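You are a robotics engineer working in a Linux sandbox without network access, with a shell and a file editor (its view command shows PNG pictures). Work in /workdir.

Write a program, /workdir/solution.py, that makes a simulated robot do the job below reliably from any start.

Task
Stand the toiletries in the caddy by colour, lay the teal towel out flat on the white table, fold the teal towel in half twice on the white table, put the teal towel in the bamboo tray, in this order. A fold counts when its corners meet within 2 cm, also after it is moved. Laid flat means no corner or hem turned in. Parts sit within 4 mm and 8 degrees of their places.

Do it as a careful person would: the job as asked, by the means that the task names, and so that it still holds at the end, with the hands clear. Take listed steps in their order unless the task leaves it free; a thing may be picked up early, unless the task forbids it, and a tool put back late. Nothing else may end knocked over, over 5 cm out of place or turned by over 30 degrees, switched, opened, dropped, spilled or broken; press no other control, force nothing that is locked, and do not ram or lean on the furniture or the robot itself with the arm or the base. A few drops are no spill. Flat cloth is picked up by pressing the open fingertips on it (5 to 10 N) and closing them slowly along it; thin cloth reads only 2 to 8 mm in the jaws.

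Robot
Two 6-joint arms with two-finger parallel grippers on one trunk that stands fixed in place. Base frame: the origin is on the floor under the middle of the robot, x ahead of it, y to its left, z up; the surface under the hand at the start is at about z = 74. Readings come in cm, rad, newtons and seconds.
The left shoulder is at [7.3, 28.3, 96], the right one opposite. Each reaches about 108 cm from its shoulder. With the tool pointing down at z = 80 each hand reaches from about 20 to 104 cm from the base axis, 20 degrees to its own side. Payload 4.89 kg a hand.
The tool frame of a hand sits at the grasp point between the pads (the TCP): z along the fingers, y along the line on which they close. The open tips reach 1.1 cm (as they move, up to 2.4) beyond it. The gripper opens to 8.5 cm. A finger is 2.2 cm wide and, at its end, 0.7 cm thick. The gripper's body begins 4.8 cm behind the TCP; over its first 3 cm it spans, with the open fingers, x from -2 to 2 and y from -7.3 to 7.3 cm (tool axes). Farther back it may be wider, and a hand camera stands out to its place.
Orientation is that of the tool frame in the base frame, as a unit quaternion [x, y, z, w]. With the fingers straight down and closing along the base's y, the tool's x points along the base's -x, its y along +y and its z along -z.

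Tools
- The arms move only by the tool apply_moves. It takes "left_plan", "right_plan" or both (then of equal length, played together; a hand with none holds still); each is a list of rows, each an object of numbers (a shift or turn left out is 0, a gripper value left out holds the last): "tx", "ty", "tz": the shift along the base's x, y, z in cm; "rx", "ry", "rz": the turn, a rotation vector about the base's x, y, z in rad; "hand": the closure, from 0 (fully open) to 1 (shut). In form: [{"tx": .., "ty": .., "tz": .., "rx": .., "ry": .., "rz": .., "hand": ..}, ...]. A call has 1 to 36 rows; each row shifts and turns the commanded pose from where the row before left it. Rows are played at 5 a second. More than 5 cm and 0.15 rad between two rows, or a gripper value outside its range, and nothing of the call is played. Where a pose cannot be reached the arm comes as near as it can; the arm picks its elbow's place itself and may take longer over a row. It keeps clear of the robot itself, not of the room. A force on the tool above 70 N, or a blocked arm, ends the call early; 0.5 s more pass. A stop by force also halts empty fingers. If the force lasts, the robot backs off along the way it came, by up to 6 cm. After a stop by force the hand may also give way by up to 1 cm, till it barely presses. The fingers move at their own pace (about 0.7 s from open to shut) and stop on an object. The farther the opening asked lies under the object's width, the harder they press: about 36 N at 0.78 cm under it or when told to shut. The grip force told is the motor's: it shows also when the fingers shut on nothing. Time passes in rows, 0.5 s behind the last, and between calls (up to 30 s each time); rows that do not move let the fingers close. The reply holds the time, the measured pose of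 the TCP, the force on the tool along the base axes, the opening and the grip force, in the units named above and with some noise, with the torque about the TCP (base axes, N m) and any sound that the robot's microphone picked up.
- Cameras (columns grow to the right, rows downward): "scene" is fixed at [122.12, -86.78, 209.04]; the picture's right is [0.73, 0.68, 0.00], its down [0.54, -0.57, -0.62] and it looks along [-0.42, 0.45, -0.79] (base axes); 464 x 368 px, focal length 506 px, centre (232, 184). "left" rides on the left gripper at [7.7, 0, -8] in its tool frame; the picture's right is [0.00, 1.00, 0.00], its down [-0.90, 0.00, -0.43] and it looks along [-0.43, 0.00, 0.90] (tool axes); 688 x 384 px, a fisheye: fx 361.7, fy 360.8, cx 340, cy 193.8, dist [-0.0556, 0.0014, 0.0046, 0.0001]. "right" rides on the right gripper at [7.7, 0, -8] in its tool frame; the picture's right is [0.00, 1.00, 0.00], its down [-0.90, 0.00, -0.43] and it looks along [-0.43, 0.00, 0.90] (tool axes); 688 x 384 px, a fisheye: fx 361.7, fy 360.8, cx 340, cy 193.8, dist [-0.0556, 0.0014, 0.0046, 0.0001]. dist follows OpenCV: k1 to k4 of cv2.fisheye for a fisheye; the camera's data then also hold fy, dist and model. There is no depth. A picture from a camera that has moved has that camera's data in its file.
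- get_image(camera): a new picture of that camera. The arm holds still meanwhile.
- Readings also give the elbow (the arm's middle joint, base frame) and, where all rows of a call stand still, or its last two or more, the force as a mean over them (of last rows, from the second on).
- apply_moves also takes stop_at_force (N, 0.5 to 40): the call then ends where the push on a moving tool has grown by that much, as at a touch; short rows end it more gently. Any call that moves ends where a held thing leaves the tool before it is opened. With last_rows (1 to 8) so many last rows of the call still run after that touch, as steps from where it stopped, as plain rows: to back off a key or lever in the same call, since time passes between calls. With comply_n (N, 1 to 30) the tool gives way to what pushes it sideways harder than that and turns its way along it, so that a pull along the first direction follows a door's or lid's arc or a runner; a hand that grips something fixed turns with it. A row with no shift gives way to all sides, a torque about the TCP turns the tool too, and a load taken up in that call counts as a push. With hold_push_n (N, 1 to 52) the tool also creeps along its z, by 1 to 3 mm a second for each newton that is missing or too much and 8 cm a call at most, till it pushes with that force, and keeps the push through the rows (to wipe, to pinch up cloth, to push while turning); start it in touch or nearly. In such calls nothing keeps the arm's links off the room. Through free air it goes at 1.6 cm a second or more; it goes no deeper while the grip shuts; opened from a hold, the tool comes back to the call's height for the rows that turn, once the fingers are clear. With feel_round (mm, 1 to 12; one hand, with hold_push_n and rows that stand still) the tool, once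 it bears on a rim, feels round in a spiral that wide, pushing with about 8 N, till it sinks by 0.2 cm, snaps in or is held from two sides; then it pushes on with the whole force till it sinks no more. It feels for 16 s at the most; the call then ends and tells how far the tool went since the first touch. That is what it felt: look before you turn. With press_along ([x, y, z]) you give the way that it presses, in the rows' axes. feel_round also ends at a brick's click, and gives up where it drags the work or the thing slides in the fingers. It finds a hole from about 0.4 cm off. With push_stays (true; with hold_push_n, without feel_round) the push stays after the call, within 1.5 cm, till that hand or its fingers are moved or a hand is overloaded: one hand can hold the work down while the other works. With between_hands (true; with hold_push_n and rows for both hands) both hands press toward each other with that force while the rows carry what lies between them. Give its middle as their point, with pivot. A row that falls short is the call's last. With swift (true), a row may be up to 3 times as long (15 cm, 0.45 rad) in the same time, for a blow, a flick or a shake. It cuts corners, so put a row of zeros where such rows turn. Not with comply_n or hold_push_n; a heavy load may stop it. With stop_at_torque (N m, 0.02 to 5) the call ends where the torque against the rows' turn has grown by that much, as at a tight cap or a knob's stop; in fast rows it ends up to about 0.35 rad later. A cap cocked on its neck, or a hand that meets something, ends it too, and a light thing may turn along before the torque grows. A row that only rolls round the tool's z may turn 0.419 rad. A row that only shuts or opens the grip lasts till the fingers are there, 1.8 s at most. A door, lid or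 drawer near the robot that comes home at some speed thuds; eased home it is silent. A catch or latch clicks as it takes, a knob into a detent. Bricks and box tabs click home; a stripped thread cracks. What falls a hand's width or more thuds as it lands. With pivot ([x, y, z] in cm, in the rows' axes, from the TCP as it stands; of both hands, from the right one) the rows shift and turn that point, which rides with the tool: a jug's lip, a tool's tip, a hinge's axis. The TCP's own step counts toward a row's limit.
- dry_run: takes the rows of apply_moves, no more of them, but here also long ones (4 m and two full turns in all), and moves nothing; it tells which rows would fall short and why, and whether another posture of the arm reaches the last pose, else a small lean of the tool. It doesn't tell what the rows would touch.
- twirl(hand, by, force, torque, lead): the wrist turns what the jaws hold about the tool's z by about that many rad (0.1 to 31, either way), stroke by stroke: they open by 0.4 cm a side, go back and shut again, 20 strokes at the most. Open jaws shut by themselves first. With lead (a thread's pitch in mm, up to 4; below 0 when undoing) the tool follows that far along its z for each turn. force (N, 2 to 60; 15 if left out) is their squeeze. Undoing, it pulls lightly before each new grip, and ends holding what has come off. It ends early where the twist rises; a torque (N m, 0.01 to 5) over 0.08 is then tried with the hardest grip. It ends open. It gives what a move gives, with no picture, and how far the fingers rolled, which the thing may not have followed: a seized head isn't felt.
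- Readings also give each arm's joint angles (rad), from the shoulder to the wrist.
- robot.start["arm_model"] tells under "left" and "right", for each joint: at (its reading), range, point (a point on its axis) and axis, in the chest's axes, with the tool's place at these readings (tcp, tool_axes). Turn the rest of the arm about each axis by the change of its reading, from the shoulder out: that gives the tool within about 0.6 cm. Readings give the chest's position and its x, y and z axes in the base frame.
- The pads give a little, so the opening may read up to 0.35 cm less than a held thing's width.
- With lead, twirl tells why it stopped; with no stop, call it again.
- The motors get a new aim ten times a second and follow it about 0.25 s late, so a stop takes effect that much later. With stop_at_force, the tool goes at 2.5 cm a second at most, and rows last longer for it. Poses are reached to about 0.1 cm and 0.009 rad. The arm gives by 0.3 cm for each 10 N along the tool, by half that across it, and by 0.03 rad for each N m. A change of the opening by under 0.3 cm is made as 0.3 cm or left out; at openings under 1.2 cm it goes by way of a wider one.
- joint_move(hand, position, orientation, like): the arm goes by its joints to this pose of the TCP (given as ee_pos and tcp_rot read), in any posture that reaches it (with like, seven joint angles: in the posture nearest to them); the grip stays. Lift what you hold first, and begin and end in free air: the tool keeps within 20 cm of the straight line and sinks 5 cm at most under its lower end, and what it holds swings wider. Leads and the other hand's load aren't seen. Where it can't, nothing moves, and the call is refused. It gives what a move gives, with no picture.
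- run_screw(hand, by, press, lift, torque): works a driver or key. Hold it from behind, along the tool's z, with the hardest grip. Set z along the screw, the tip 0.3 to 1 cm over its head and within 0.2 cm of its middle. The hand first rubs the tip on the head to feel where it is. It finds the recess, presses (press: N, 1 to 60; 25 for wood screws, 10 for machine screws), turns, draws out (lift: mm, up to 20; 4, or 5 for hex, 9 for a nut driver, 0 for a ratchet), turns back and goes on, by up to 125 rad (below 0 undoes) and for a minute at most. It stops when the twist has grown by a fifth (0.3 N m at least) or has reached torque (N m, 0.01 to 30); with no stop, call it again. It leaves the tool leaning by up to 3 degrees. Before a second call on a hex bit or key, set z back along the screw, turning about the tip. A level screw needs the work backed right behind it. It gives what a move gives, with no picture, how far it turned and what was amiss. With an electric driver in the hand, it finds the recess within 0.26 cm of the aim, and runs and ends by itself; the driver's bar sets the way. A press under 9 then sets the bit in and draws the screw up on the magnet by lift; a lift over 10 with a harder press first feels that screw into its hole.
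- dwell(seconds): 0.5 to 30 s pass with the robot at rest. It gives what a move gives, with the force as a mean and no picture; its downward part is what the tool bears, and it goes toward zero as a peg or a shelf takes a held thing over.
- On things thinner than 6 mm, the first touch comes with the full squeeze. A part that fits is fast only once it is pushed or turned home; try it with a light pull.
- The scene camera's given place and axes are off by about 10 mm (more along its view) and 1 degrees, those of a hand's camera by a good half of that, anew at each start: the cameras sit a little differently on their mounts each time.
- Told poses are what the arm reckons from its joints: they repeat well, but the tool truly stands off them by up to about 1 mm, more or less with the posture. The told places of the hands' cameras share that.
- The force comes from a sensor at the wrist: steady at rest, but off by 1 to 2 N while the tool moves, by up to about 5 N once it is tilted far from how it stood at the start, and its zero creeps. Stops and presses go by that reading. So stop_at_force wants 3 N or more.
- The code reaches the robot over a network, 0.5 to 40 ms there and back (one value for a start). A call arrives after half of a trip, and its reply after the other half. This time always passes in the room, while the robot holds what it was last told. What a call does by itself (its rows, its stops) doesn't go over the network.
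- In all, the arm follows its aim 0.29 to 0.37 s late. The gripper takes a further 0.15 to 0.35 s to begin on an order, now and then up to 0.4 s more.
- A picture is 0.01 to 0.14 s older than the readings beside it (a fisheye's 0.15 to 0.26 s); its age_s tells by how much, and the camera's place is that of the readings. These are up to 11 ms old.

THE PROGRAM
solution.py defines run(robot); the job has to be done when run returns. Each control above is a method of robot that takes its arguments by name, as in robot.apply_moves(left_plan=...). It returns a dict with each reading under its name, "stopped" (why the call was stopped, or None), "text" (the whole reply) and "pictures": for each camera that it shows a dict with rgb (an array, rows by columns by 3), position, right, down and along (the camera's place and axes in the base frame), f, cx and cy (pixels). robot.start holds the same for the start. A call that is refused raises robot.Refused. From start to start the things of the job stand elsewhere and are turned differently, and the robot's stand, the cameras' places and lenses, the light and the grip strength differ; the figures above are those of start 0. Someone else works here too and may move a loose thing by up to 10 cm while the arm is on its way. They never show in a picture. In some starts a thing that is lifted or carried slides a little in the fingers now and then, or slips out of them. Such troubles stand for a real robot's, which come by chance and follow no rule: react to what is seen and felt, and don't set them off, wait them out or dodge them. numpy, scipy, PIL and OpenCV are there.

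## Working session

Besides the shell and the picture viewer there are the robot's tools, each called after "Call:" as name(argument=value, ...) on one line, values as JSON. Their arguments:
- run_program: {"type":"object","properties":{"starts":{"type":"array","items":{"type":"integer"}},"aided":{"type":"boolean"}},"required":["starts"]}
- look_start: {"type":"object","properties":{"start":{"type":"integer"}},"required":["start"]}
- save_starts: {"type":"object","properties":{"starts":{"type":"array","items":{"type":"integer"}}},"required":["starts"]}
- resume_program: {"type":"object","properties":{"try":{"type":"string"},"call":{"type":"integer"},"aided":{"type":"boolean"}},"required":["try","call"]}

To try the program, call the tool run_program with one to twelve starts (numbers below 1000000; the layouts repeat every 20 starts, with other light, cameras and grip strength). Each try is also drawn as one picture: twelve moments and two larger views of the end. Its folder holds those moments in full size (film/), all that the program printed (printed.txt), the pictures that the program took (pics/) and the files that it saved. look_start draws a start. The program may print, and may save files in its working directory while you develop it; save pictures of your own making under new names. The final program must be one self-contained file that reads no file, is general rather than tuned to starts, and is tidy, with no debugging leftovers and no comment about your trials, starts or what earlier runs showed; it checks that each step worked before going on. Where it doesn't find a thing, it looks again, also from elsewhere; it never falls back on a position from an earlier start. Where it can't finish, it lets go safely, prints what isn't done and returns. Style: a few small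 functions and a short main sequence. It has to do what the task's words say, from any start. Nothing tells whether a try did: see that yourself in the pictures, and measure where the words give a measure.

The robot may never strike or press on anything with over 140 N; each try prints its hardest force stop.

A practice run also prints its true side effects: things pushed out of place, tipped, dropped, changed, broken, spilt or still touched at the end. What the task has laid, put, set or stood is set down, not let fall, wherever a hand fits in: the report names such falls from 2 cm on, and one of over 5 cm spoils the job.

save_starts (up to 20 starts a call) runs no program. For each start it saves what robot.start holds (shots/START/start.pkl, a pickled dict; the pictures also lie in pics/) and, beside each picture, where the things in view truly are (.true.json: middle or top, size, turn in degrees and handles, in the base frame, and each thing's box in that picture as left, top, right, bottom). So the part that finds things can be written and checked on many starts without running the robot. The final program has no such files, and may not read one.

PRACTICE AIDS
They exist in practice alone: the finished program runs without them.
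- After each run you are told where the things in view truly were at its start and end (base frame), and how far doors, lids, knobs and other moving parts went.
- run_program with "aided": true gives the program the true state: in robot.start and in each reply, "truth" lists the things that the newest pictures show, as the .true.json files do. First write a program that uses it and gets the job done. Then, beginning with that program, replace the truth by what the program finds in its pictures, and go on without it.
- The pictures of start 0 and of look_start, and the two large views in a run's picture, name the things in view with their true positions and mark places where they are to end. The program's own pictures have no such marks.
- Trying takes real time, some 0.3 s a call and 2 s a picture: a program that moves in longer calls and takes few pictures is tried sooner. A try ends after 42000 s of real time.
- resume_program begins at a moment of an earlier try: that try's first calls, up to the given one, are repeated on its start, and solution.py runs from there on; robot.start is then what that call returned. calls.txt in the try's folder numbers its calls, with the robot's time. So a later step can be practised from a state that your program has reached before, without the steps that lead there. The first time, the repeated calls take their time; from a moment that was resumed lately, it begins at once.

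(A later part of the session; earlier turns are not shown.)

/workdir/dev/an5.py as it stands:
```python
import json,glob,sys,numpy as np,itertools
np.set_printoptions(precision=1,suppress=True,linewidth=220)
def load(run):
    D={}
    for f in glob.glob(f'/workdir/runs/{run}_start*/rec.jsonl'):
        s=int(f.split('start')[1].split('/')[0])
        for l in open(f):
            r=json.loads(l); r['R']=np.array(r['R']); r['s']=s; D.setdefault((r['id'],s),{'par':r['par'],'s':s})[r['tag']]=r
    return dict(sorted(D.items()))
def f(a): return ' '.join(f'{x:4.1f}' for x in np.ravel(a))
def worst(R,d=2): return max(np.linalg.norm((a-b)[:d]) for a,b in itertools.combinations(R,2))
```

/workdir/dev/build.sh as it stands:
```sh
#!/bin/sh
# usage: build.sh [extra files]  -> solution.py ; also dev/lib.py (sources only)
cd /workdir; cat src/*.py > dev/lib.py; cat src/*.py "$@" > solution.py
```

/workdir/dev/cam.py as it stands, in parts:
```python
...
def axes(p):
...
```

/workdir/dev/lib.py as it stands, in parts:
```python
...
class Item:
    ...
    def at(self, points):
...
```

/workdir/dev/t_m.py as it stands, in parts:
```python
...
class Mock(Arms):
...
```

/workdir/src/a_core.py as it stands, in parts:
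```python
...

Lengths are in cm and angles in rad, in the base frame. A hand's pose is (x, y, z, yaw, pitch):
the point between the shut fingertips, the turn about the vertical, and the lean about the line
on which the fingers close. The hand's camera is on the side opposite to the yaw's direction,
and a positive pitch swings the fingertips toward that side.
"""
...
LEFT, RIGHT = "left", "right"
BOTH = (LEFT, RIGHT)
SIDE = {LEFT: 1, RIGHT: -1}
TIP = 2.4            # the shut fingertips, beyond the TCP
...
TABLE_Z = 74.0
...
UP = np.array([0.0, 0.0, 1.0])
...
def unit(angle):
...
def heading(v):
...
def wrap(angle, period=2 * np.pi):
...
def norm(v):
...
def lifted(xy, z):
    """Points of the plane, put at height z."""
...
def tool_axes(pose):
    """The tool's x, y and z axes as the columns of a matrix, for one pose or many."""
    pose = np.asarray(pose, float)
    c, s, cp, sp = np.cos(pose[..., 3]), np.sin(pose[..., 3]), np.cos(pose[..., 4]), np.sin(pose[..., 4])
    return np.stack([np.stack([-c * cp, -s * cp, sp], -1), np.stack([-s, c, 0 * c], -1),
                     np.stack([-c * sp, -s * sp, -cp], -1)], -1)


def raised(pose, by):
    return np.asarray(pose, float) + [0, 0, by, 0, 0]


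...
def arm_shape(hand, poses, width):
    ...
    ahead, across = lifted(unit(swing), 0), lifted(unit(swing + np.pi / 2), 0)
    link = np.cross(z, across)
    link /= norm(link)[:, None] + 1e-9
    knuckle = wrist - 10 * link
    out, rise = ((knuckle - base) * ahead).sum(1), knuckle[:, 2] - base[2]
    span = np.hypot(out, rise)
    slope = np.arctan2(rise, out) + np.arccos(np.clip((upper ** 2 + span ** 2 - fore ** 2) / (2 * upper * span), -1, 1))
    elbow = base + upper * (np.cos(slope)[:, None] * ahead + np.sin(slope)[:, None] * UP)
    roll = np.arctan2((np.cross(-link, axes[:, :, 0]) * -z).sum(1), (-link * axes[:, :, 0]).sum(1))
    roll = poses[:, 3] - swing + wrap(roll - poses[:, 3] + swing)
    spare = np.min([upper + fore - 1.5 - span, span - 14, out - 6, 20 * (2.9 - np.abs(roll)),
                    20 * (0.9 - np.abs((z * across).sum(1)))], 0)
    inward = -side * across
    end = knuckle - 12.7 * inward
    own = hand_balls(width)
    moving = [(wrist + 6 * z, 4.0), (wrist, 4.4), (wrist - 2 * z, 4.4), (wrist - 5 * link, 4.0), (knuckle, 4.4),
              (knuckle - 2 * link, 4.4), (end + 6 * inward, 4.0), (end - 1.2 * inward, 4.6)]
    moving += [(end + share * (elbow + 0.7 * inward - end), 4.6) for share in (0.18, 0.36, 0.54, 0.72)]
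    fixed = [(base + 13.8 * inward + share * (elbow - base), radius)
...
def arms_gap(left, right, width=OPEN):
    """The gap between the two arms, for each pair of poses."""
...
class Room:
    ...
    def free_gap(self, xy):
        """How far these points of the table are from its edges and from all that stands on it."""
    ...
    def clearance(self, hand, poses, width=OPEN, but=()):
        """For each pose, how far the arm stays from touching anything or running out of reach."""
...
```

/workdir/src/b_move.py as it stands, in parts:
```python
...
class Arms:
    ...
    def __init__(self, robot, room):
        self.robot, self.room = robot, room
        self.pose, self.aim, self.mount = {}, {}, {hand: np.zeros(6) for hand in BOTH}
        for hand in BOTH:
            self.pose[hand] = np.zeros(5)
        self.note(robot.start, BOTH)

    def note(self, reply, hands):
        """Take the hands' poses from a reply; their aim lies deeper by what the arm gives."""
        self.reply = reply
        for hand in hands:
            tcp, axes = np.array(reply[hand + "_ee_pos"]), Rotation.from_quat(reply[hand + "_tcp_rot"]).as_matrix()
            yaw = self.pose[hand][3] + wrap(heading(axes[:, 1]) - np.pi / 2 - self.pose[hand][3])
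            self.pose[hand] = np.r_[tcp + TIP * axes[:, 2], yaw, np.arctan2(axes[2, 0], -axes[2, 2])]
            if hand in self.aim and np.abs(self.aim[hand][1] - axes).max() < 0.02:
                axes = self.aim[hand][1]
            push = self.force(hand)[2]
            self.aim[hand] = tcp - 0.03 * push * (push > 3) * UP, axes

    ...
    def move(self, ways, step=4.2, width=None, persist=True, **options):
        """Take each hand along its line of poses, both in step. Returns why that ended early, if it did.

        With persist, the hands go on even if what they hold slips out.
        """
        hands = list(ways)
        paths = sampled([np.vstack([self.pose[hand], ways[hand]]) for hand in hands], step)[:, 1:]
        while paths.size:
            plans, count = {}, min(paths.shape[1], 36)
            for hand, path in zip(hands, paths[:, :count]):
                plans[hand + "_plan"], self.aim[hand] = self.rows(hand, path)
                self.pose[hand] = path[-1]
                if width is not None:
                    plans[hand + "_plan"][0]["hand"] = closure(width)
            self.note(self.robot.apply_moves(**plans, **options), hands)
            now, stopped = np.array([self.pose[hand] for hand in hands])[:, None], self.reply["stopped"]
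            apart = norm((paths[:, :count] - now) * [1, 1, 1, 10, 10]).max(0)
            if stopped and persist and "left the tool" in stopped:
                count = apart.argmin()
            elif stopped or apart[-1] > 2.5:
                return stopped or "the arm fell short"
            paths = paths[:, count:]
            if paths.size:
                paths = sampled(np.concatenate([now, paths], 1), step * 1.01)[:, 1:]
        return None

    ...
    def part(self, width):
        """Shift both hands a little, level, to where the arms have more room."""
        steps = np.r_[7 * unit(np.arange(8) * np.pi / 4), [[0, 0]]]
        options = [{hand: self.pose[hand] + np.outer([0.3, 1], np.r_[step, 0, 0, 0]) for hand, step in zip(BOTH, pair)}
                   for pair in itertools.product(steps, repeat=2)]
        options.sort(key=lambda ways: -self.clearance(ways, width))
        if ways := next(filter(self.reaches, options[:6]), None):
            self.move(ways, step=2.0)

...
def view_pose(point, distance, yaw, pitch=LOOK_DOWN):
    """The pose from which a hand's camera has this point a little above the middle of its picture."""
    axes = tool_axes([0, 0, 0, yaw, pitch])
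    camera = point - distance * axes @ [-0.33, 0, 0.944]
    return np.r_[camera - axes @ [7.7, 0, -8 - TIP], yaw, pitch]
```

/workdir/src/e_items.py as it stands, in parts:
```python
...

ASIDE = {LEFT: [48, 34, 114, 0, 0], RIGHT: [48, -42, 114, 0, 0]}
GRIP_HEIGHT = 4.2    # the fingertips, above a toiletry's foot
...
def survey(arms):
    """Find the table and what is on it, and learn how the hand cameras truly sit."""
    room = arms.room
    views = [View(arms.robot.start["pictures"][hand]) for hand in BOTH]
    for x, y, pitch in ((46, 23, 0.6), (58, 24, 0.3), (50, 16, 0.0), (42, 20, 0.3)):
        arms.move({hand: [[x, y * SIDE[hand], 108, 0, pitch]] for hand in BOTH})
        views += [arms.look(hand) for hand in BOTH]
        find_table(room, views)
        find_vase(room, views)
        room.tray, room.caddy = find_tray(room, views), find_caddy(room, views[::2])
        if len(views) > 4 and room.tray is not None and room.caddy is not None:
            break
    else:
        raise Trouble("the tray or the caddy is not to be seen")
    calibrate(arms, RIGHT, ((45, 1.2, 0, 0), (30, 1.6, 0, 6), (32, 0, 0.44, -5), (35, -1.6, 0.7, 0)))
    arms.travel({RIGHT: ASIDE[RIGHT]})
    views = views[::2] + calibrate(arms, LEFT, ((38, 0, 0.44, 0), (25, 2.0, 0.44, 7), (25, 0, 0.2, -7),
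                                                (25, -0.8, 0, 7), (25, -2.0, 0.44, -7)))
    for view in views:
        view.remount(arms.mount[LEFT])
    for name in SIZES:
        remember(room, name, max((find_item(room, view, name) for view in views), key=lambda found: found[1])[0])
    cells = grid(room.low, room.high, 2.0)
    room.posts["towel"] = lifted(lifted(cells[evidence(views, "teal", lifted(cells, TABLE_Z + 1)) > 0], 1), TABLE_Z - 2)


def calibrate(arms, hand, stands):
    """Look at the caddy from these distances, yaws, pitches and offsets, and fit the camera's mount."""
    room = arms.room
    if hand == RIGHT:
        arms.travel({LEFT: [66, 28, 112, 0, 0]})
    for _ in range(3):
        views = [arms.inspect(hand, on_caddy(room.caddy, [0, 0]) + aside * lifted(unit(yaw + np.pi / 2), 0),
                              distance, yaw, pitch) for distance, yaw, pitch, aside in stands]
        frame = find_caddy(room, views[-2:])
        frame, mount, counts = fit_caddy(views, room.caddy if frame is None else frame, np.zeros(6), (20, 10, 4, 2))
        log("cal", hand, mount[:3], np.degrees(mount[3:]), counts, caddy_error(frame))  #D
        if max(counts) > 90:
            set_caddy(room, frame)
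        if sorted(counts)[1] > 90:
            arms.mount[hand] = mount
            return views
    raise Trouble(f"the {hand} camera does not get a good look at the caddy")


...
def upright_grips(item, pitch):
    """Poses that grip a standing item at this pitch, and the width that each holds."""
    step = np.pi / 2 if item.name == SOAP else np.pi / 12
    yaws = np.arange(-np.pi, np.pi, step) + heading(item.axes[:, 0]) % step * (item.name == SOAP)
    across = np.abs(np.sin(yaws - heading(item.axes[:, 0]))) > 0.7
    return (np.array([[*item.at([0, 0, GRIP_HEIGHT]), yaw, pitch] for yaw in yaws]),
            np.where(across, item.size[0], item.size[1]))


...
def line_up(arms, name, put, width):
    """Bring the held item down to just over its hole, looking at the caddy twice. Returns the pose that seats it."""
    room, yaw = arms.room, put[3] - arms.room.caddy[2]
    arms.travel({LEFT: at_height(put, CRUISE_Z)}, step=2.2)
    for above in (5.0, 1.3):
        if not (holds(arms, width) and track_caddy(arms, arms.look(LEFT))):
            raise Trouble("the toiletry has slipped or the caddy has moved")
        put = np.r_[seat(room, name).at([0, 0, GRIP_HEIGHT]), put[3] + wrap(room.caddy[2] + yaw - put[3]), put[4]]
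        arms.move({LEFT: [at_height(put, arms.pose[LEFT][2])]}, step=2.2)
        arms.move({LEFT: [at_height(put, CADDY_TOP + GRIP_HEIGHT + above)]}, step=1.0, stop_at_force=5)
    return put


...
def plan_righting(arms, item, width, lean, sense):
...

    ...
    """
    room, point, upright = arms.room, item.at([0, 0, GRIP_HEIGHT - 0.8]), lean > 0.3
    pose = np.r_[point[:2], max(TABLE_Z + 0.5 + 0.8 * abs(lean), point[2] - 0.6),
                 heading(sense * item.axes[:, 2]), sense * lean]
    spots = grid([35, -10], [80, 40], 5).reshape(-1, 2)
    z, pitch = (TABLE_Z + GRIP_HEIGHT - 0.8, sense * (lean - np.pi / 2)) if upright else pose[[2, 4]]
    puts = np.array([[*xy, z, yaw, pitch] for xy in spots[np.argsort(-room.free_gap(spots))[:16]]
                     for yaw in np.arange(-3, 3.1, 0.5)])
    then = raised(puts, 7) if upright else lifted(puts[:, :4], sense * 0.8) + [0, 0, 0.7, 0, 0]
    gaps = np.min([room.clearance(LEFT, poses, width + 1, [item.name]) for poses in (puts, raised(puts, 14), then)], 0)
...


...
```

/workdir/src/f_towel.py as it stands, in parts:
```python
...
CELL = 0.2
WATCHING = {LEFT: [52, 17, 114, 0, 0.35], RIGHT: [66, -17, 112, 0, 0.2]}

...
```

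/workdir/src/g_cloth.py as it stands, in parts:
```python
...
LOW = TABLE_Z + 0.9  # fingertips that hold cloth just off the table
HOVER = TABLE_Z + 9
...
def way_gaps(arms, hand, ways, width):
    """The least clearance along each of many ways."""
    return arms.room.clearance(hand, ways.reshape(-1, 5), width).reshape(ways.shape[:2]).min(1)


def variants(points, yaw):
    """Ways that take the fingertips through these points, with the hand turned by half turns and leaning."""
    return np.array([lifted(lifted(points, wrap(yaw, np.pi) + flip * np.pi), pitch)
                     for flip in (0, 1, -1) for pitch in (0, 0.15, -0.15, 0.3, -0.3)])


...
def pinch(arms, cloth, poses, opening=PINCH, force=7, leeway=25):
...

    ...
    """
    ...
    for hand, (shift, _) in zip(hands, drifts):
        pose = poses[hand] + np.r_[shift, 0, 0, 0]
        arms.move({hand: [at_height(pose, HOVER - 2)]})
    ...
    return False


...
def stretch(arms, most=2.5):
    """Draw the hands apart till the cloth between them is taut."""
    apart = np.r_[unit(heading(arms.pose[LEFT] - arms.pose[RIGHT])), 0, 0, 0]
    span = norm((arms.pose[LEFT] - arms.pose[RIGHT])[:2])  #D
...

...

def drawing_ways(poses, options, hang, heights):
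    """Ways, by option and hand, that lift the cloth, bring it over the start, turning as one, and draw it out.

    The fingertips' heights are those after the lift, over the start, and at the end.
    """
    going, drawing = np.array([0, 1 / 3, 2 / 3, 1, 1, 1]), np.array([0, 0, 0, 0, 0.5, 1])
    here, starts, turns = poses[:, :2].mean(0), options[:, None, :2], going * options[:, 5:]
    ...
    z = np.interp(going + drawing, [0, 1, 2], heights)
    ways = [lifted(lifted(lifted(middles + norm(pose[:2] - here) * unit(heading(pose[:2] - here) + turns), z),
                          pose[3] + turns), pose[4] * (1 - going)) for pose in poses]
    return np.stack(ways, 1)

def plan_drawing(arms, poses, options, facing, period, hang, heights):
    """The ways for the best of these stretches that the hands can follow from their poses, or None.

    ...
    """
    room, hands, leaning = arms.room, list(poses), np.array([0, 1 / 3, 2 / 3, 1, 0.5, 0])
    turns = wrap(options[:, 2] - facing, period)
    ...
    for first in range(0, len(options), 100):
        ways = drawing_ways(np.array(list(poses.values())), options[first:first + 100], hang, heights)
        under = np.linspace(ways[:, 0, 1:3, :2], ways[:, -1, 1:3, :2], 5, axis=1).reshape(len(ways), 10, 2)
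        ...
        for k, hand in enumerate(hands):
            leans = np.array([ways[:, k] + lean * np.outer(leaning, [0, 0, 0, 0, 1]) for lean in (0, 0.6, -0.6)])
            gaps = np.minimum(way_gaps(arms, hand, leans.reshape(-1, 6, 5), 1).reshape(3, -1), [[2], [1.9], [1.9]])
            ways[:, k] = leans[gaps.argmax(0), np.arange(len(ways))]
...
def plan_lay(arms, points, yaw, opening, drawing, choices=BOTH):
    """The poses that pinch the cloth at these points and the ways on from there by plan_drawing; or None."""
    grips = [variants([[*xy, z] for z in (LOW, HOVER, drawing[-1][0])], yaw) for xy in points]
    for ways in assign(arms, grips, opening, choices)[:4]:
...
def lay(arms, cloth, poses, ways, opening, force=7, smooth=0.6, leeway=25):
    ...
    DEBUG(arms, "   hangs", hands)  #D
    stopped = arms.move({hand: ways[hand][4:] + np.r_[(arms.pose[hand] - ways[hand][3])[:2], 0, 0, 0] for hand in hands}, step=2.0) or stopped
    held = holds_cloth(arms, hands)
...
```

```bash
cd /workdir; python - <<'E'
import sys; sys.path.insert(0,'/workdir/dev')
from an5 import *
D=load('013')
for k,d in sorted(D.items(),key=lambda kv:[kv[1]['par'][n] for n in('X','grip3','z3')]):
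    P=d['par']
    if '3done' not in d or worst(d['3before']['R'])>3.6: continue
    B=d['3before']['R']; o=lambda t: f((d[t]['R']-B)[1:,0])
    print(f'{k[0]:2d}',P['X'],*P['grip3'],P['z3'],P['smooth3'],'|',f([d[t]['w'] for t in('3pinched','3runin','3in')]),'|',o('3pinched'),'|',o('3runin'),'|',o('3in'),'|',o('3done'),'| before',f(B[1:,:2]))
E
grep -h -A2 dragplan runs/013_start*/log.txt | grep -B2 3failed | grep dragplan | cut -c1-200; grep -l "teal toiletry would" runs/013_start*/log.txt; grep -h CARRY -B4 runs/012_start*/log.txt | grep -B4 "centre.*True" | sed -E 's/np.float64//g; s/ +/ /g; s/, /,/g' | cut -c1-160
```

```text
 1 0 lat 2 4.6 84 0 |  0.6  0.6  0.6 |  0.0 -0.0 -1.0 | -0.2 -0.1 -2.2 |  0.1  0.2 -3.4 |  0.1  0.2 -3.4 | before -0.1  1.6  0.7  0.9 -0.4  0.7
19 0 lat 2 4.6 84 1 |  0.8  0.8  0.8 |  0.0 -0.2 -0.3 | -0.2 -0.6 -1.4 | -0.2 -1.5 -3.1 | -0.2 -1.5 -3.0 | before -0.2  1.2  1.0  0.9 -1.0  0.9
14 0 lat 2 6.5 78 0 |  0.8  0.6  0.6 |  0.0  0.1  0.0 |  0.2 -0.1 -0.4 |  0.2 -0.0 -1.6 |  0.2 -0.0 -1.6 | before -0.1  1.3  2.3 -0.1  0.0 -1.0
17 0 lat 2 6.5 78 0 |  0.8  0.7  0.7 | -0.1  0.0 -0.8 | -0.2 -0.3 -1.1 | -0.1 -0.3 -2.3 | -0.1 -0.3 -2.3 | before  0.0  1.2  2.5  1.5  1.2  1.5
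30 0 lat 2 6.5 78 1 |  1.3  0.9  0.9 |  0.0  0.1 -0.1 |  0.2  0.0 -0.7 |  0.2 -0.2 -2.3 |  0.2 -0.1 -2.3 | before -0.4  1.1  2.3 -0.0  1.5 -0.8
13 0 lat 4 6 78 1 |  1.2  0.8  0.8 | -0.1 -0.4 -0.7 |  0.0 -0.4 -0.7 | -0.2 -1.0 -2.4 | -0.3 -1.0 -2.5 | before  0.1  0.6  1.4  0.1 -0.3 -0.4
12 0 long 2.2 5 78 1 |  1.9  1.4  1.4 |  0.0  0.0 -0.2 |  0.1 -0.3 -0.6 | -0.4 -0.8 -0.9 | -0.3 -0.8 -0.8 | before -0.2  0.5  1.5 -0.5 -0.1 -1.6
24 0 long 2.2 5 78 0 |  1.1  1.0  1.0 |  0.0  0.0 -0.5 | -1.1 -1.3 -1.7 | -1.8 -2.2 -2.8 | -1.8 -2.3 -2.9 | before -0.0  0.9  2.1  0.3 -0.3 -0.2
31 0 long 2.2 5 78 0 |  1.0  1.0  1.0 |  0.0 -0.3 -0.6 |  0.0 -0.5 -0.8 | -0.9 -1.7 -1.8 | -0.9 -1.6 -1.7 | before -0.5  1.3  1.3 -0.5 -1.7  0.0
33 0 long 2.2 5 84 0 |  0.9  0.9  0.9 | -0.1  0.0 -0.8 | -0.4 -0.3 -1.0 |  0.1 -0.3 -1.4 |  0.1 -0.3 -1.4 | before -0.1  1.2  2.0  0.5  0.2  0.1
35 0 long 2.2 5 84 1 |  1.1  1.1  1.1 |  0.0  0.0  0.1 | -0.1  0.2  0.4 | -2.0 -2.0 -1.7 | -2.0 -2.0 -1.7 | before -0.0  0.5  2.5 -0.6  0.7 -1.1
 3 1 lat 2 4.6 78 0 |  1.1  1.0  1.0 | -0.1 -0.1 -0.3 | -0.1 -0.2 -0.2 | -0.1 -0.4 -0.8 | -0.1 -0.4 -0.8 | before  0.0  0.7  1.0  0.2 -1.0 -0.2
26 1 lat 2 4.6 78 0 |  0.7  0.7  0.7 |  0.2 -0.6 -0.9 |  0.3 -0.7 -1.1 | -0.1 -1.3 -1.9 | -0.1 -1.3 -2.0 | before  1.9 -1.9  2.9 -0.0  3.0 -0.7
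28 1 lat 2 4.6 78 1 |  1.0  1.0  1.0 | -0.1  0.0 -0.3 | -0.1 -0.1 -0.3 |  0.0 -0.1 -0.4 | -0.1 -0.1 -0.4 | before  0.0  0.5  2.3  0.6  0.6 -0.0
32 1 lat 4 6 78 0 |  1.6  1.5  1.5 |  0.0 -0.1 -0.1 |  0.1 -0.0  0.0 | -0.0 -0.3 -0.4 | -0.0 -0.4 -0.5 | before  0.3  0.8  2.6  0.6  0.9 -0.3
18 1 lat 4 6 84 0 |  1.6  1.6  1.6 |  0.1  0.2  0.2 |  0.3  0.4  0.6 | -0.6 -0.9 -1.8 | -0.6 -0.9 -1.2 | before  0.1 -2.0  2.5 -2.4  0.6 -0.3
381/617    dragplan 0.2 [[49.8, -3.4, 75.9, 3.0, 0.0], [47.1, -8.6, 78.0, 2.4, 0.0], [71.6, -42.3, 78.0, 0.0, 0.0], [43.9, -42.3, 77.5, 0.0, 0.0]]
558/852    dragplan -2.1 [[45.6, -0.7, 75.9, 0.1, 0.0], [43.3, -8.8, 78.0, -0.6, 0.0], [69.6, -37.3, 78.0, -3.1, 0.0], [42.2, -37.3, 77.5, -3.1, 0.0]]
425/688    dragplan -0.7 [[48.2, 6.2, 75.9, 3.1, 0.0], [45.6, -0.3, 78.0, 2.4, 0.0], [71.6, -32.7, 78.0, 0.0, 0.0], [43.8, -32.7, 77.5, 0.0, 0.0]]
860/1449    dragplan -2.5 [[45.9, -4.2, 75.9, 0.1, 0.0], [43.5, -13.0, 78.0, -0.6, 0.0], [64.6, -37.5, 78.0, -3.1, 0.0], [36.2, -37.5, 77.5, -3.1, 0.0]]
runs/013_start12/log.txt
407/661 pinch [('right',(75.1),1.24)]
412/665 hangs meet 0.6 1.7 max 10.2 [[0.0,0.0,9.0],[-0.4,0.3,9.3],[1.1,4.8,0.3],[1.3,-0.6,8.0]] 0.18 88.9
418/673 down meet 1.0 3.3 max 6.2 [[0.0,0.0,2.1],[-0.7,0.3,2.7],[0.7,2.7,0.4],[1.0,-3.5,0.8]] 0.24 79.3
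428/688 cloth 2 286 0.87
428/688 CARRY centre 0 (7,14) True meet 1.2 3.0 max 6.1 [[0.0,0.0,0.8],[-1.2,0.2,1.1],[1.4,3.6,0.4],[1.7,-2.5,0.8]] 0.26 79.1 286 None
--
835/1274 pinch [('right',(75.1),1.73)]
840/1278 hangs meet 1.6 3.7 max 11.8 [[0.0,0.0,9.2],[1.2,-0.8,8.4],[2.2,0.1,4.9],[7.6,-3.5,14.7]] 0.16 92.2
846/1287 down meet 1.1 3.5 max 10.1 [[0.0,0.0,1.2],[3.2,-1.2,0.6],[3.4,-0.2,0.3],[8.6,-3.8,4.8]] 0.19 82.2
856/1300 cloth 2 248 0.85
856/1300 CARRY centre 0 (7,14) True meet 1.5 4.0 max 9.9 [[0.0,0.0,0.9],[3.9,0.4,0.3],[3.5,1.8,0.3],[8.9,-1.8,4.9]] 0.22 81.7 248 None
--
352/520 pinch [('right',(75.4),1.72)]
357/524 hangs meet 1.9 3.4 max 5.6 [[0.0,0.0,5.1],[-2.3,-2.4,5.6],[-3.2,0.9,7.5],[-3.6,0.7,9.3]] 0.16 89.8
363/533 down meet 1.6 3.1 max 5.3 [[0.0,0.0,0.3],[-0.9,-3.0,0.6],[-4.4,1.0,0.4],[-4.2,0.4,1.9]] 0.19 79.6
373/546 cloth 2 271 0.9
373/546 CARRY centre 0 (6,10) True meet 1.7 4.0 max 6.7 [[0.0,0.0,0.3],[-0.4,-4.0,0.3],[-4.7,1.1,0.3],[-4.5,0.3,1.8]] 0.25 78.0 271 None
--
514/635 pinch [('right',(75.2),2.27)]
519/640 hangs meet 2.1 2.1 max 5.8 [[0.0,0.0,6.5],[-1.5,1.4,6.3],[-0.5,-0.9,10.0],[0.8,0.6,4.6]] 0.16 90.0
525/648 down meet 1.7 2.8 max 4.7 [[0.0,0.0,0.6],[-1.3,1.0,0.3],[1.6,-0.8,2.8],[3.4,1.9,0.3]] 0.18 80.4
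535/665 cloth 2 233 0.88
535/665 CARRY centre 0 (7,14) True meet 1.5 3.0 max 4.9 [[0.0,0.0,0.6],[-1.3,0.8,0.3],[1.7,-1.3,2.7],[3.5,1.9,0.3]] 0.21 79.6 233 None
```

View /workdir/runs/013_start11/film.png

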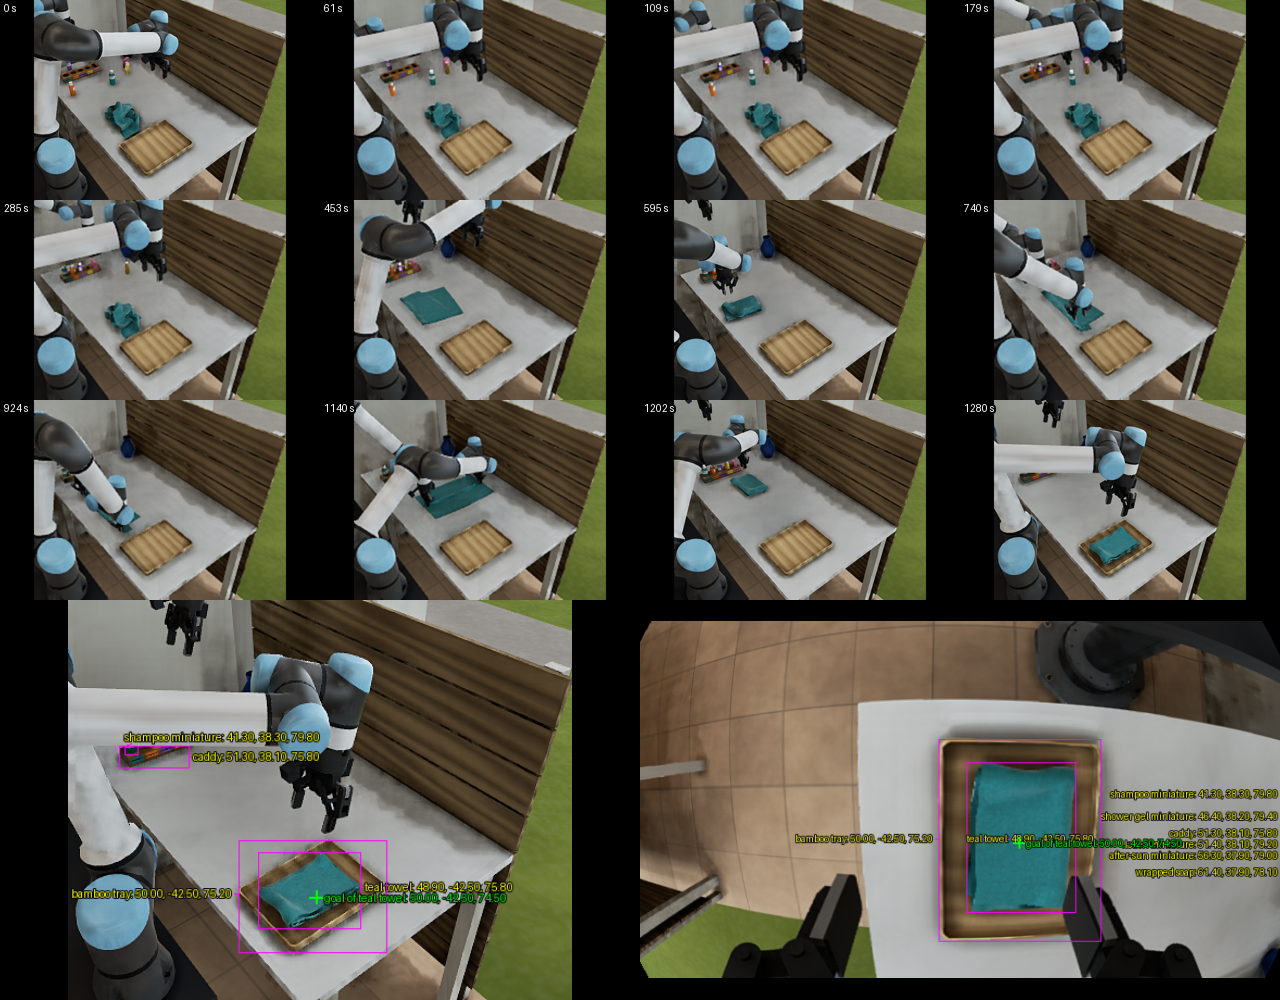

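```bash
cd /workdir; cp -r src dev/src_013; python - <<'E'
def edit(p,*pairs):
    s=open(p).read()
    for a,b in pairs:
        assert s.count(a)==1,(p,a,s.count(a)); s=s.replace(a,b)
    open(p,'w').write(s)
edit('src/a_core.py',
('''A hand's pose is (x, y, z, yaw, pitch):
the point between the shut fingertips, the turn about the vertical, and the lean about the line
on which the fingers close. The hand's camera is on the side opposite to the yaw's direction,
and a positive pitch swings the fingertips toward that side.''','''A hand's pose is (x, y, z, yaw, pitch, roll):
the point between the shut fingertips, the turn about the vertical, the lean about the line on which
the fingers close, and the slope of that line. The hand's camera is on the side opposite to the yaw's
direction. A positive pitch swings the fingertips toward that side, a positive roll to the yaw's left.'''),
('''    c, s, cp, sp = np.cos(pose[..., 3]), np.sin(pose[..., 3]), np.cos(pose[..., 4]), np.sin(pose[..., 4])
    return np.stack([np.stack([-c * cp, -s * cp, sp], -1), np.stack([-s, c, 0 * c], -1),
                     np.stack([-c * sp, -s * sp, -cp], -1)], -1)


def raised(pose, by):
    return np.asarray(pose, float) + [0, 0, by, 0, 0]
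''','''    yaw, pitch, roll = pose[..., 3], pose[..., 4:5], pose[..., 5:6]
    back, left = lifted(-unit(yaw), 0), lifted(unit(yaw + np.pi / 2), 0)
    down, closing = np.sin(roll) * left - np.cos(roll) * UP, np.cos(roll) * left + np.sin(roll) * UP
    return np.stack([np.cos(pitch) * back - np.sin(pitch) * down, closing, np.sin(pitch) * back + np.cos(pitch) * down], -1)


def posed(xy, z=0.0, yaw=0.0, pitch=0.0, roll=0.0):
    """One pose or many, or a change of pose, from its parts."""
    return np.stack(np.broadcast_arrays(*np.moveaxis(np.asarray(xy, float), -1, 0), z, yaw, pitch, roll), -1)


def raised(pose, by):
    return pose + posed([0, 0], by)
'''),
('''    roll = np.arctan2((np.cross(-link, axes[:, :, 0]) * -z).sum(1), (-link * axes[:, :, 0]).sum(1))
    roll = poses[:, 3] - swing + wrap(roll - poses[:, 3] + swing)''','''    twist = np.arctan2((np.cross(-link, axes[:, :, 0]) * -z).sum(1), (-link * axes[:, :, 0]).sum(1))
    twist = poses[:, 3] - swing + wrap(twist - poses[:, 3] + swing)'''),
("np.abs(roll)),","np.abs(twist)),"))
edit('src/b_move.py',
('''        self.pose, self.aim, self.mount = {}, {}, {hand: np.zeros(6) for hand in BOTH}
        for hand in BOTH:
            self.pose[hand] = np.zeros(5)
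''','''        self.pose, self.mount = ({hand: np.zeros(6) for hand in BOTH} for _ in range(2))
        self.aim = {}
'''),
("np.arctan2(axes[2, 0], -axes[2, 2])]","np.arctan2(axes[2, 0], -axes[2, 2]), np.arcsin(axes[2, 1])]"),
("[1, 1, 1, 10, 10]","[1, 1, 1, 10, 10, 10]"),
("np.outer([0.3, 1], np.r_[step, 0, 0, 0])","posed([0.3 * step, step])"),
("yaw, pitch]","yaw, pitch, 0]") if False else ("axes = tool_axes([0, 0, 0, yaw, pitch])","axes = tool_axes(posed([0, 0], 0, yaw, pitch))"),
("-8 - TIP], yaw, pitch]","-8 - TIP], yaw, pitch, 0]"))
edit('src/e_items.py',
("{LEFT: [48, 34, 114, 0, 0], RIGHT: [48, -42, 114, 0, 0]}","{LEFT: posed([48, 34], 114), RIGHT: posed([48, -42], 114)}"),
("[[x, y * SIDE[hand], 108, 0, pitch]]","[posed([x, y * SIDE[hand]], 108, 0, pitch)]"),
("[66, 28, 112, 0, 0]","posed([66, 28], 112)"),
('''    return (np.array([[*item.at([0, 0, GRIP_HEIGHT]), yaw, pitch] for yaw in yaws]),
            np.where(across, item.size[0], item.size[1]))''','''    return posed(item.foot[:2], item.foot[2] + GRIP_HEIGHT, yaws, pitch), np.where(across, item.size[0], item.size[1])'''),
("put[3] + wrap(room.caddy[2] + yaw - put[3]), put[4]]","put[3] + wrap(room.caddy[2] + yaw - put[3]), put[4:]]"),
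('''    pose = np.r_[point[:2], max(TABLE_Z + 0.5 + 0.8 * abs(lean), point[2] - 0.6),
                 heading(sense * item.axes[:, 2]), sense * lean]''','''    pose = posed(point[:2], max(TABLE_Z + 0.5 + 0.8 * abs(lean), point[2] - 0.6),
                 heading(sense * item.axes[:, 2]), sense * lean)'''),
('''    puts = np.array([[*xy, z, yaw, pitch] for xy in spots[np.argsort(-room.free_gap(spots))[:16]]
                     for yaw in np.arange(-3, 3.1, 0.5)])
    then = raised(puts, 7) if upright else lifted(puts[:, :4], sense * 0.8) + [0, 0, 0.7, 0, 0]''','''    puts = posed(spots[np.argsort(-room.free_gap(spots))[:16], None], z, np.arange(-3, 3.1, 0.5), pitch).reshape(-1, 6)
    then = raised(puts, 7) if upright else posed(puts[:, :2], z + 0.7, puts[:, 3], sense * 0.8)'''))
edit('src/f_towel.py',("{LEFT: [52, 17, 114, 0, 0.35], RIGHT: [66, -17, 112, 0, 0.2]}","{LEFT: posed([52, 17], 114, 0, 0.35), RIGHT: posed([66, -17], 112, 0, 0.2)}"))
edit('src/g_cloth.py',
("ways.reshape(-1, 5)","ways.reshape(-1, 6)"),
('''def variants(points, yaw):
    """Ways that take the fingertips through these points, with the hand turned by half turns and leaning."""
    return np.array([lifted(lifted(points, wrap(yaw, np.pi) + flip * np.pi), pitch)''','''def variants(xy, heights, yaw):
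    """Ways that take the fingertips through these heights, with the hand turned by half turns and leaning."""
    return np.array([posed(xy, heights, wrap(yaw, np.pi) + flip * np.pi, pitch)'''),
("poses[hand] + np.r_[shift, 0, 0, 0]","poses[hand] + posed(shift)"),
("np.r_[unit(heading(arms.pose[LEFT] - arms.pose[RIGHT])), 0, 0, 0]","posed(unit(heading(arms.pose[LEFT] - arms.pose[RIGHT])))"),
('''    ways = [lifted(lifted(lifted(middles + norm(pose[:2] - here) * unit(heading(pose[:2] - here) + turns), z),
                          pose[3] + turns), pose[4] * (1 - going)) for pose in poses]''','''    ways = [posed(middles + norm(pose[:2] - here) * unit(heading(pose[:2] - here) + turns), z, pose[3] + turns, pose[4],
                  roll * rolling * np.sin(pose[3] + options[:, 5:] - options[:, 2:3])) for pose in poses]'''),
("def drawing_ways(poses, options, hang, heights):","def drawing_ways(poses, options, hang, heights, roll):"),
('''over the start, and at the end.
    """
    going, drawing = np.array([0, 1 / 3, 2 / 3, 1, 1, 1]), np.array([0, 0, 0, 0, 0.5, 1])''','''over the start, and at the end. With roll, they trail.
    """
    going, drawing, rolling = np.array([[0, 1 / 3, 2 / 3, 1, 1, 1], [0, 0, 0, 0, 0.5, 1], [0, 1 / 3, 2 / 3, 1, 1, 0.7]])'''),
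("def plan_drawing(arms, poses, options, facing, period, hang, heights):","def plan_drawing(arms, poses, options, facing, period, roll, hang, heights):"),
('''    room, hands, leaning = arms.room, list(poses), np.array([0, 1 / 3, 2 / 3, 1, 0.5, 0])''','''    room, hands, leaning = arms.room, list(poses), np.array([0, 0.2, 0.4, 0.6, 0.3, 0]) * (not roll)'''),
("options[first:first + 100], hang, heights)","options[first:first + 100], hang, heights, roll)"),
('''np.array([ways[:, k] + lean * np.outer(leaning, [0, 0, 0, 0, 1]) for lean in (0, 0.6, -0.6)])''','''np.array([ways[:, k] + posed([0, 0], pitch=sense * leaning) for sense in (0, 1, -1)])'''),
("leans.reshape(-1, 6, 5)","leans.reshape(-1, 6, 6)"),
("variants([[*xy, z] for z in (LOW, HOVER, drawing[-1][0])], yaw)","variants(xy, (LOW, HOVER, drawing[-1][0]), yaw)"),
("np.r_[(arms.pose[hand] - ways[hand][3])[:2], 0, 0, 0]","posed((arms.pose[hand] - ways[hand][3])[:2])"),
("facing, period, hang,\n","facing, period, 0, hang,\n"))
E
grep -n "np.r_\[.*0, 0" src/*.py; sh dev/build.sh dev/caddies.py dev/main_x5.py dev/dbg.py
cat > dev/t_r.py <<'E'
import sys; sys.path.insert(0,'/workdir/dev')
from t_m import *
p=np.array([1,2,3,.7,.4,-.9]); A=tool_axes(p); print(np.linalg.det(A), heading(A[:,1])-np.pi/2, np.arctan2(A[2,0],-A[2,2]), np.arcsin(A[2,1]), tool_axes(np.zeros(6)))
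a=Mock(8)
# feasibility map: two hands at spacing s, drawing direction d, roll
for s,roll,z in ((17,0,75),(17,1.1,82),(24,1.1,85)):
    print('spacing',s,'roll',roll)
    for d in np.radians(np.arange(-180,180,30)):
        row=[]
        for c in ([42,0],[55,0],[68,0],[42,-15],[55,-15],[68,-15],[55,12]):
            best=-9
            for sg in (1,-1):
                e=sg*unit(d+np.pi/2); W={}
                for h in BOTH:
                    w=variants(c+SIDE[h]*s/2*e,[z],heading(e))[:,0]; w[:,5]=roll*np.sin(w[:,3]-d); W[h]=w,a.room.clearance(h,w,2)
                for i,l in enumerate(W[LEFT][0]):
                    g=np.minimum(np.minimum(arms_gap(l,W[RIGHT][0],2)-.5,W[RIGHT][1]),W[LEFT][1][i]); best=max(best,g.max())
            row.append(best)
        print(round(np.degrees(d)),np.round(row,1))
E
python dev/t_r.py
```

```text
src/b_move.py:118:        steps = np.r_[7 * unit(np.arange(8) * np.pi / 4), [[0, 0]]]
src/e_items.py:241:        put = np.r_[seat(room, name).at([0, 0, GRIP_HEIGHT]), put[3] + wrap(room.caddy[2] + yaw - put[3]), put[4:]]
1.0 0.7000000000000002 0.4 -0.9 [[-1.  0.  0.]
 [-0.  1.  0.]
 [ 0.  0. -1.]]
spacing 17 roll 0
-180 [3.9 3.9 3.9 1.7 1.8 3.9 3.9]
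-150 [3.9 3.9 3.9 2.3 2.3 3.9 3.9]
-120 [3.9 3.9 3.9 3.9 3.9 3.9 3.9]
-90 [3.9 3.7 3.7 3.9 3.9 3.7 3.9]
-60 [3.9 3.9 3.9 3.9 3.9 3.9 3.9]
-30 [3.9 3.9 3.9 2.3 2.3 3.9 3.9]
0 [3.9 3.9 3.9 1.7 1.8 3.9 3.9]
30 [3.9 3.9 3.9 2.3 2.3 3.9 3.9]
60 [3.9 3.9 3.9 3.9 3.9 3.9 3.9]
90 [3.9 3.7 3.7 3.9 3.9 3.7 3.9]
120 [3.9 3.9 3.9 3.9 3.9 3.9 3.9]
150 [3.9 3.9 3.9 2.3 2.3 3.9 3.9]
spacing 17 roll 1.1
-180 [ 0.1  4.1  4.4 -0.1  4.2  4.4  2.4]
-150 [ 0.9  2.   4.8 -0.8  1.3  3.   2.5]
-120 [ 2.4  1.8  1.4 -2.4  0.5  1.   2. ]
-90 [ 1.3  2.3  1.2 -0.7  0.9 -4.1  4.3]
-60 [ 3.3  2.3 -5.3 -4.3 -9.  -9.   2.1]
-30 [ 6.1 -0.9 -9.   1.9 -8.6 -9.   3.9]
0 [ 6.2  6.2 -3.8  4.7  4.  -7.8  5.3]
30 [ 6.1 -0.9 -9.   4.7  4.4 -4.3 -6.9]
60 [ 3.3  2.3 -5.3  1.5  1.8  0.2 -8.2]
90 [1.3 1.5 1.2 3.7 4.5 1.8 1.1]
120 [1.3 1.8 1.4 2.7 2.  1.1 0.6]
150 [ 0.9  2.   5.2  1.7  2.3  4.7 -0.2]
spacing 24 roll 1.1
-180 [2.9 5.5 7.5 2.2 6.9 8.  3.7]
-150 [ 1.1  3.4  5.7 -0.3  1.6  3.1  3.8]
-120 [ 3.3  3.   2.5 -4.   0.1  2.3  2.4]
-90 [ 2.7  1.7  1.6 -0.7 -0.7 -2.8  3.6]
-60 [ 4.3  1.9 -5.1 -4.6 -9.  -9.   2.1]
-30 [ 8.7 -1.1 -9.   2.1 -8.6 -9.   5.2]
0 [ 8.7  8.7 -3.8  8.7  5.2 -6.7  6.5]
30 [ 8.7 -1.1 -9.   7.   5.7 -4.8 -7. ]
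60 [ 4.3  1.9 -5.1  1.5  2.2 -1.4 -8.7]
90 [2.7 1.7 1.6 5.2 4.2 3.3 1. ]
120 [3.3 3.  2.5 3.8 2.1 1.1 0.5]
150 [1.1 1.6 5.7 2.1 3.6 7.5 0.2]
```

```bash
cd /workdir; grep -n -B14 -m1 "teal toiletry is not" runs/013_start12/log.txt | cut -c1-200; grep "seated" runs/013_start12/log.txt | tail -7 | cut -c1-150
```

```text
60-261/380    both 0.69 True [-0.02  0.    0.  ]
61-261/380 orange [-0.02  0.    0.  ] gap 1.6 [64.98 29.1  78.2   0.    0.  ] [41.96 49.92 79.    1.05  0.  ] 3.2
62-265/384    over 0.57 [ 0.06 -0.03  0.  ]
63-267/391    grip 3.08 3.2
64-269/392 !! stopped stopped in row 6 (left hand): the held thing left the tool; the commanded pose is now the measured one
65-279/409    both 0.67 True [-0.02 -0.02  0.  ]
66-279/409 orange [-0.02 -0.02  0.  ] gap 1.6 [65.08 29.18 78.2   0.    0.  ] [41.96 49.92 79.    1.05  0.  ] 3.2
67-283/413    over 0.6 [ 0.04 -0.04  0.  ]
68-285/421    grip 3.08 3.2
69-289/427    caddy 76 [0.01 0.04 0.22]
70-293/431    caddy 64 [-0.02  0.08  0.19]
71-297/441    down -2.53 (array([-0.12,  0.04,  0.8 ]), 0, '')
72-304/450    caddy 53 [0.   0.04 0.17]
73-304/450    seated [0.1 0.8 1.  1.  1.  1.  1.  1.  1. ] [0.32 0.02 0.  ] (array([-0.12,  0.04,  0.8 ]), 0, '')
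74:328/473 TROUBLE the teal toiletry is not to be seen
340/494    seated [ 1.   1.  -0.6 -1.  -1.  -1.  -1.  -1.  -1. ] [0.17 0.07 0.  ] (array([-0.02, -0.1 ,  0.8 ]), 0, '')
368/522    seated [ 1.   1.  -0.6 -1.  -1.  -1.  -1.  -1.  -1. ] [0.16 0.07 0.  ] (array([-0.02, -0.1 ,  0.8 ]), 0, '')
372/530    seated [-1. -1. -1. -1. -1. -1. -1. -1. -1.] [-0.05  0.03  0.  ] (array([-0.02, -0.1 ,  0.8 ]), 0, '')
376/537    seated [ 1.   1.  -0.1 -1.  -1.  -1.  -1.  -1.  -1. ] [0.13 0.06 0.  ] (array([-0.02, -0.1 ,  0.8 ]), 0, '')
404/566    seated [ 1.   1.  -0.1 -1.  -1.  -1.  -1.  -1.  -1. ] [0.13 0.05 0.  ] (array([-0.02, -0.1 ,  0.8 ]), 0, '')
408/573    seated [-1. -1. -1. -1. -1. -1. -1. -1. -1.] [-0.04  0.04  0.  ] (array([-0.02, -0.1 ,  0.8 ]), 0, '')
412/580    seated [ 1.   1.   0.1 -1.  -1.  -1.  -1.  -1.  -1. ] [0.15 0.06 0.  ] (array([-0.02, -0.1 ,  0.8 ]), 0, '')
```

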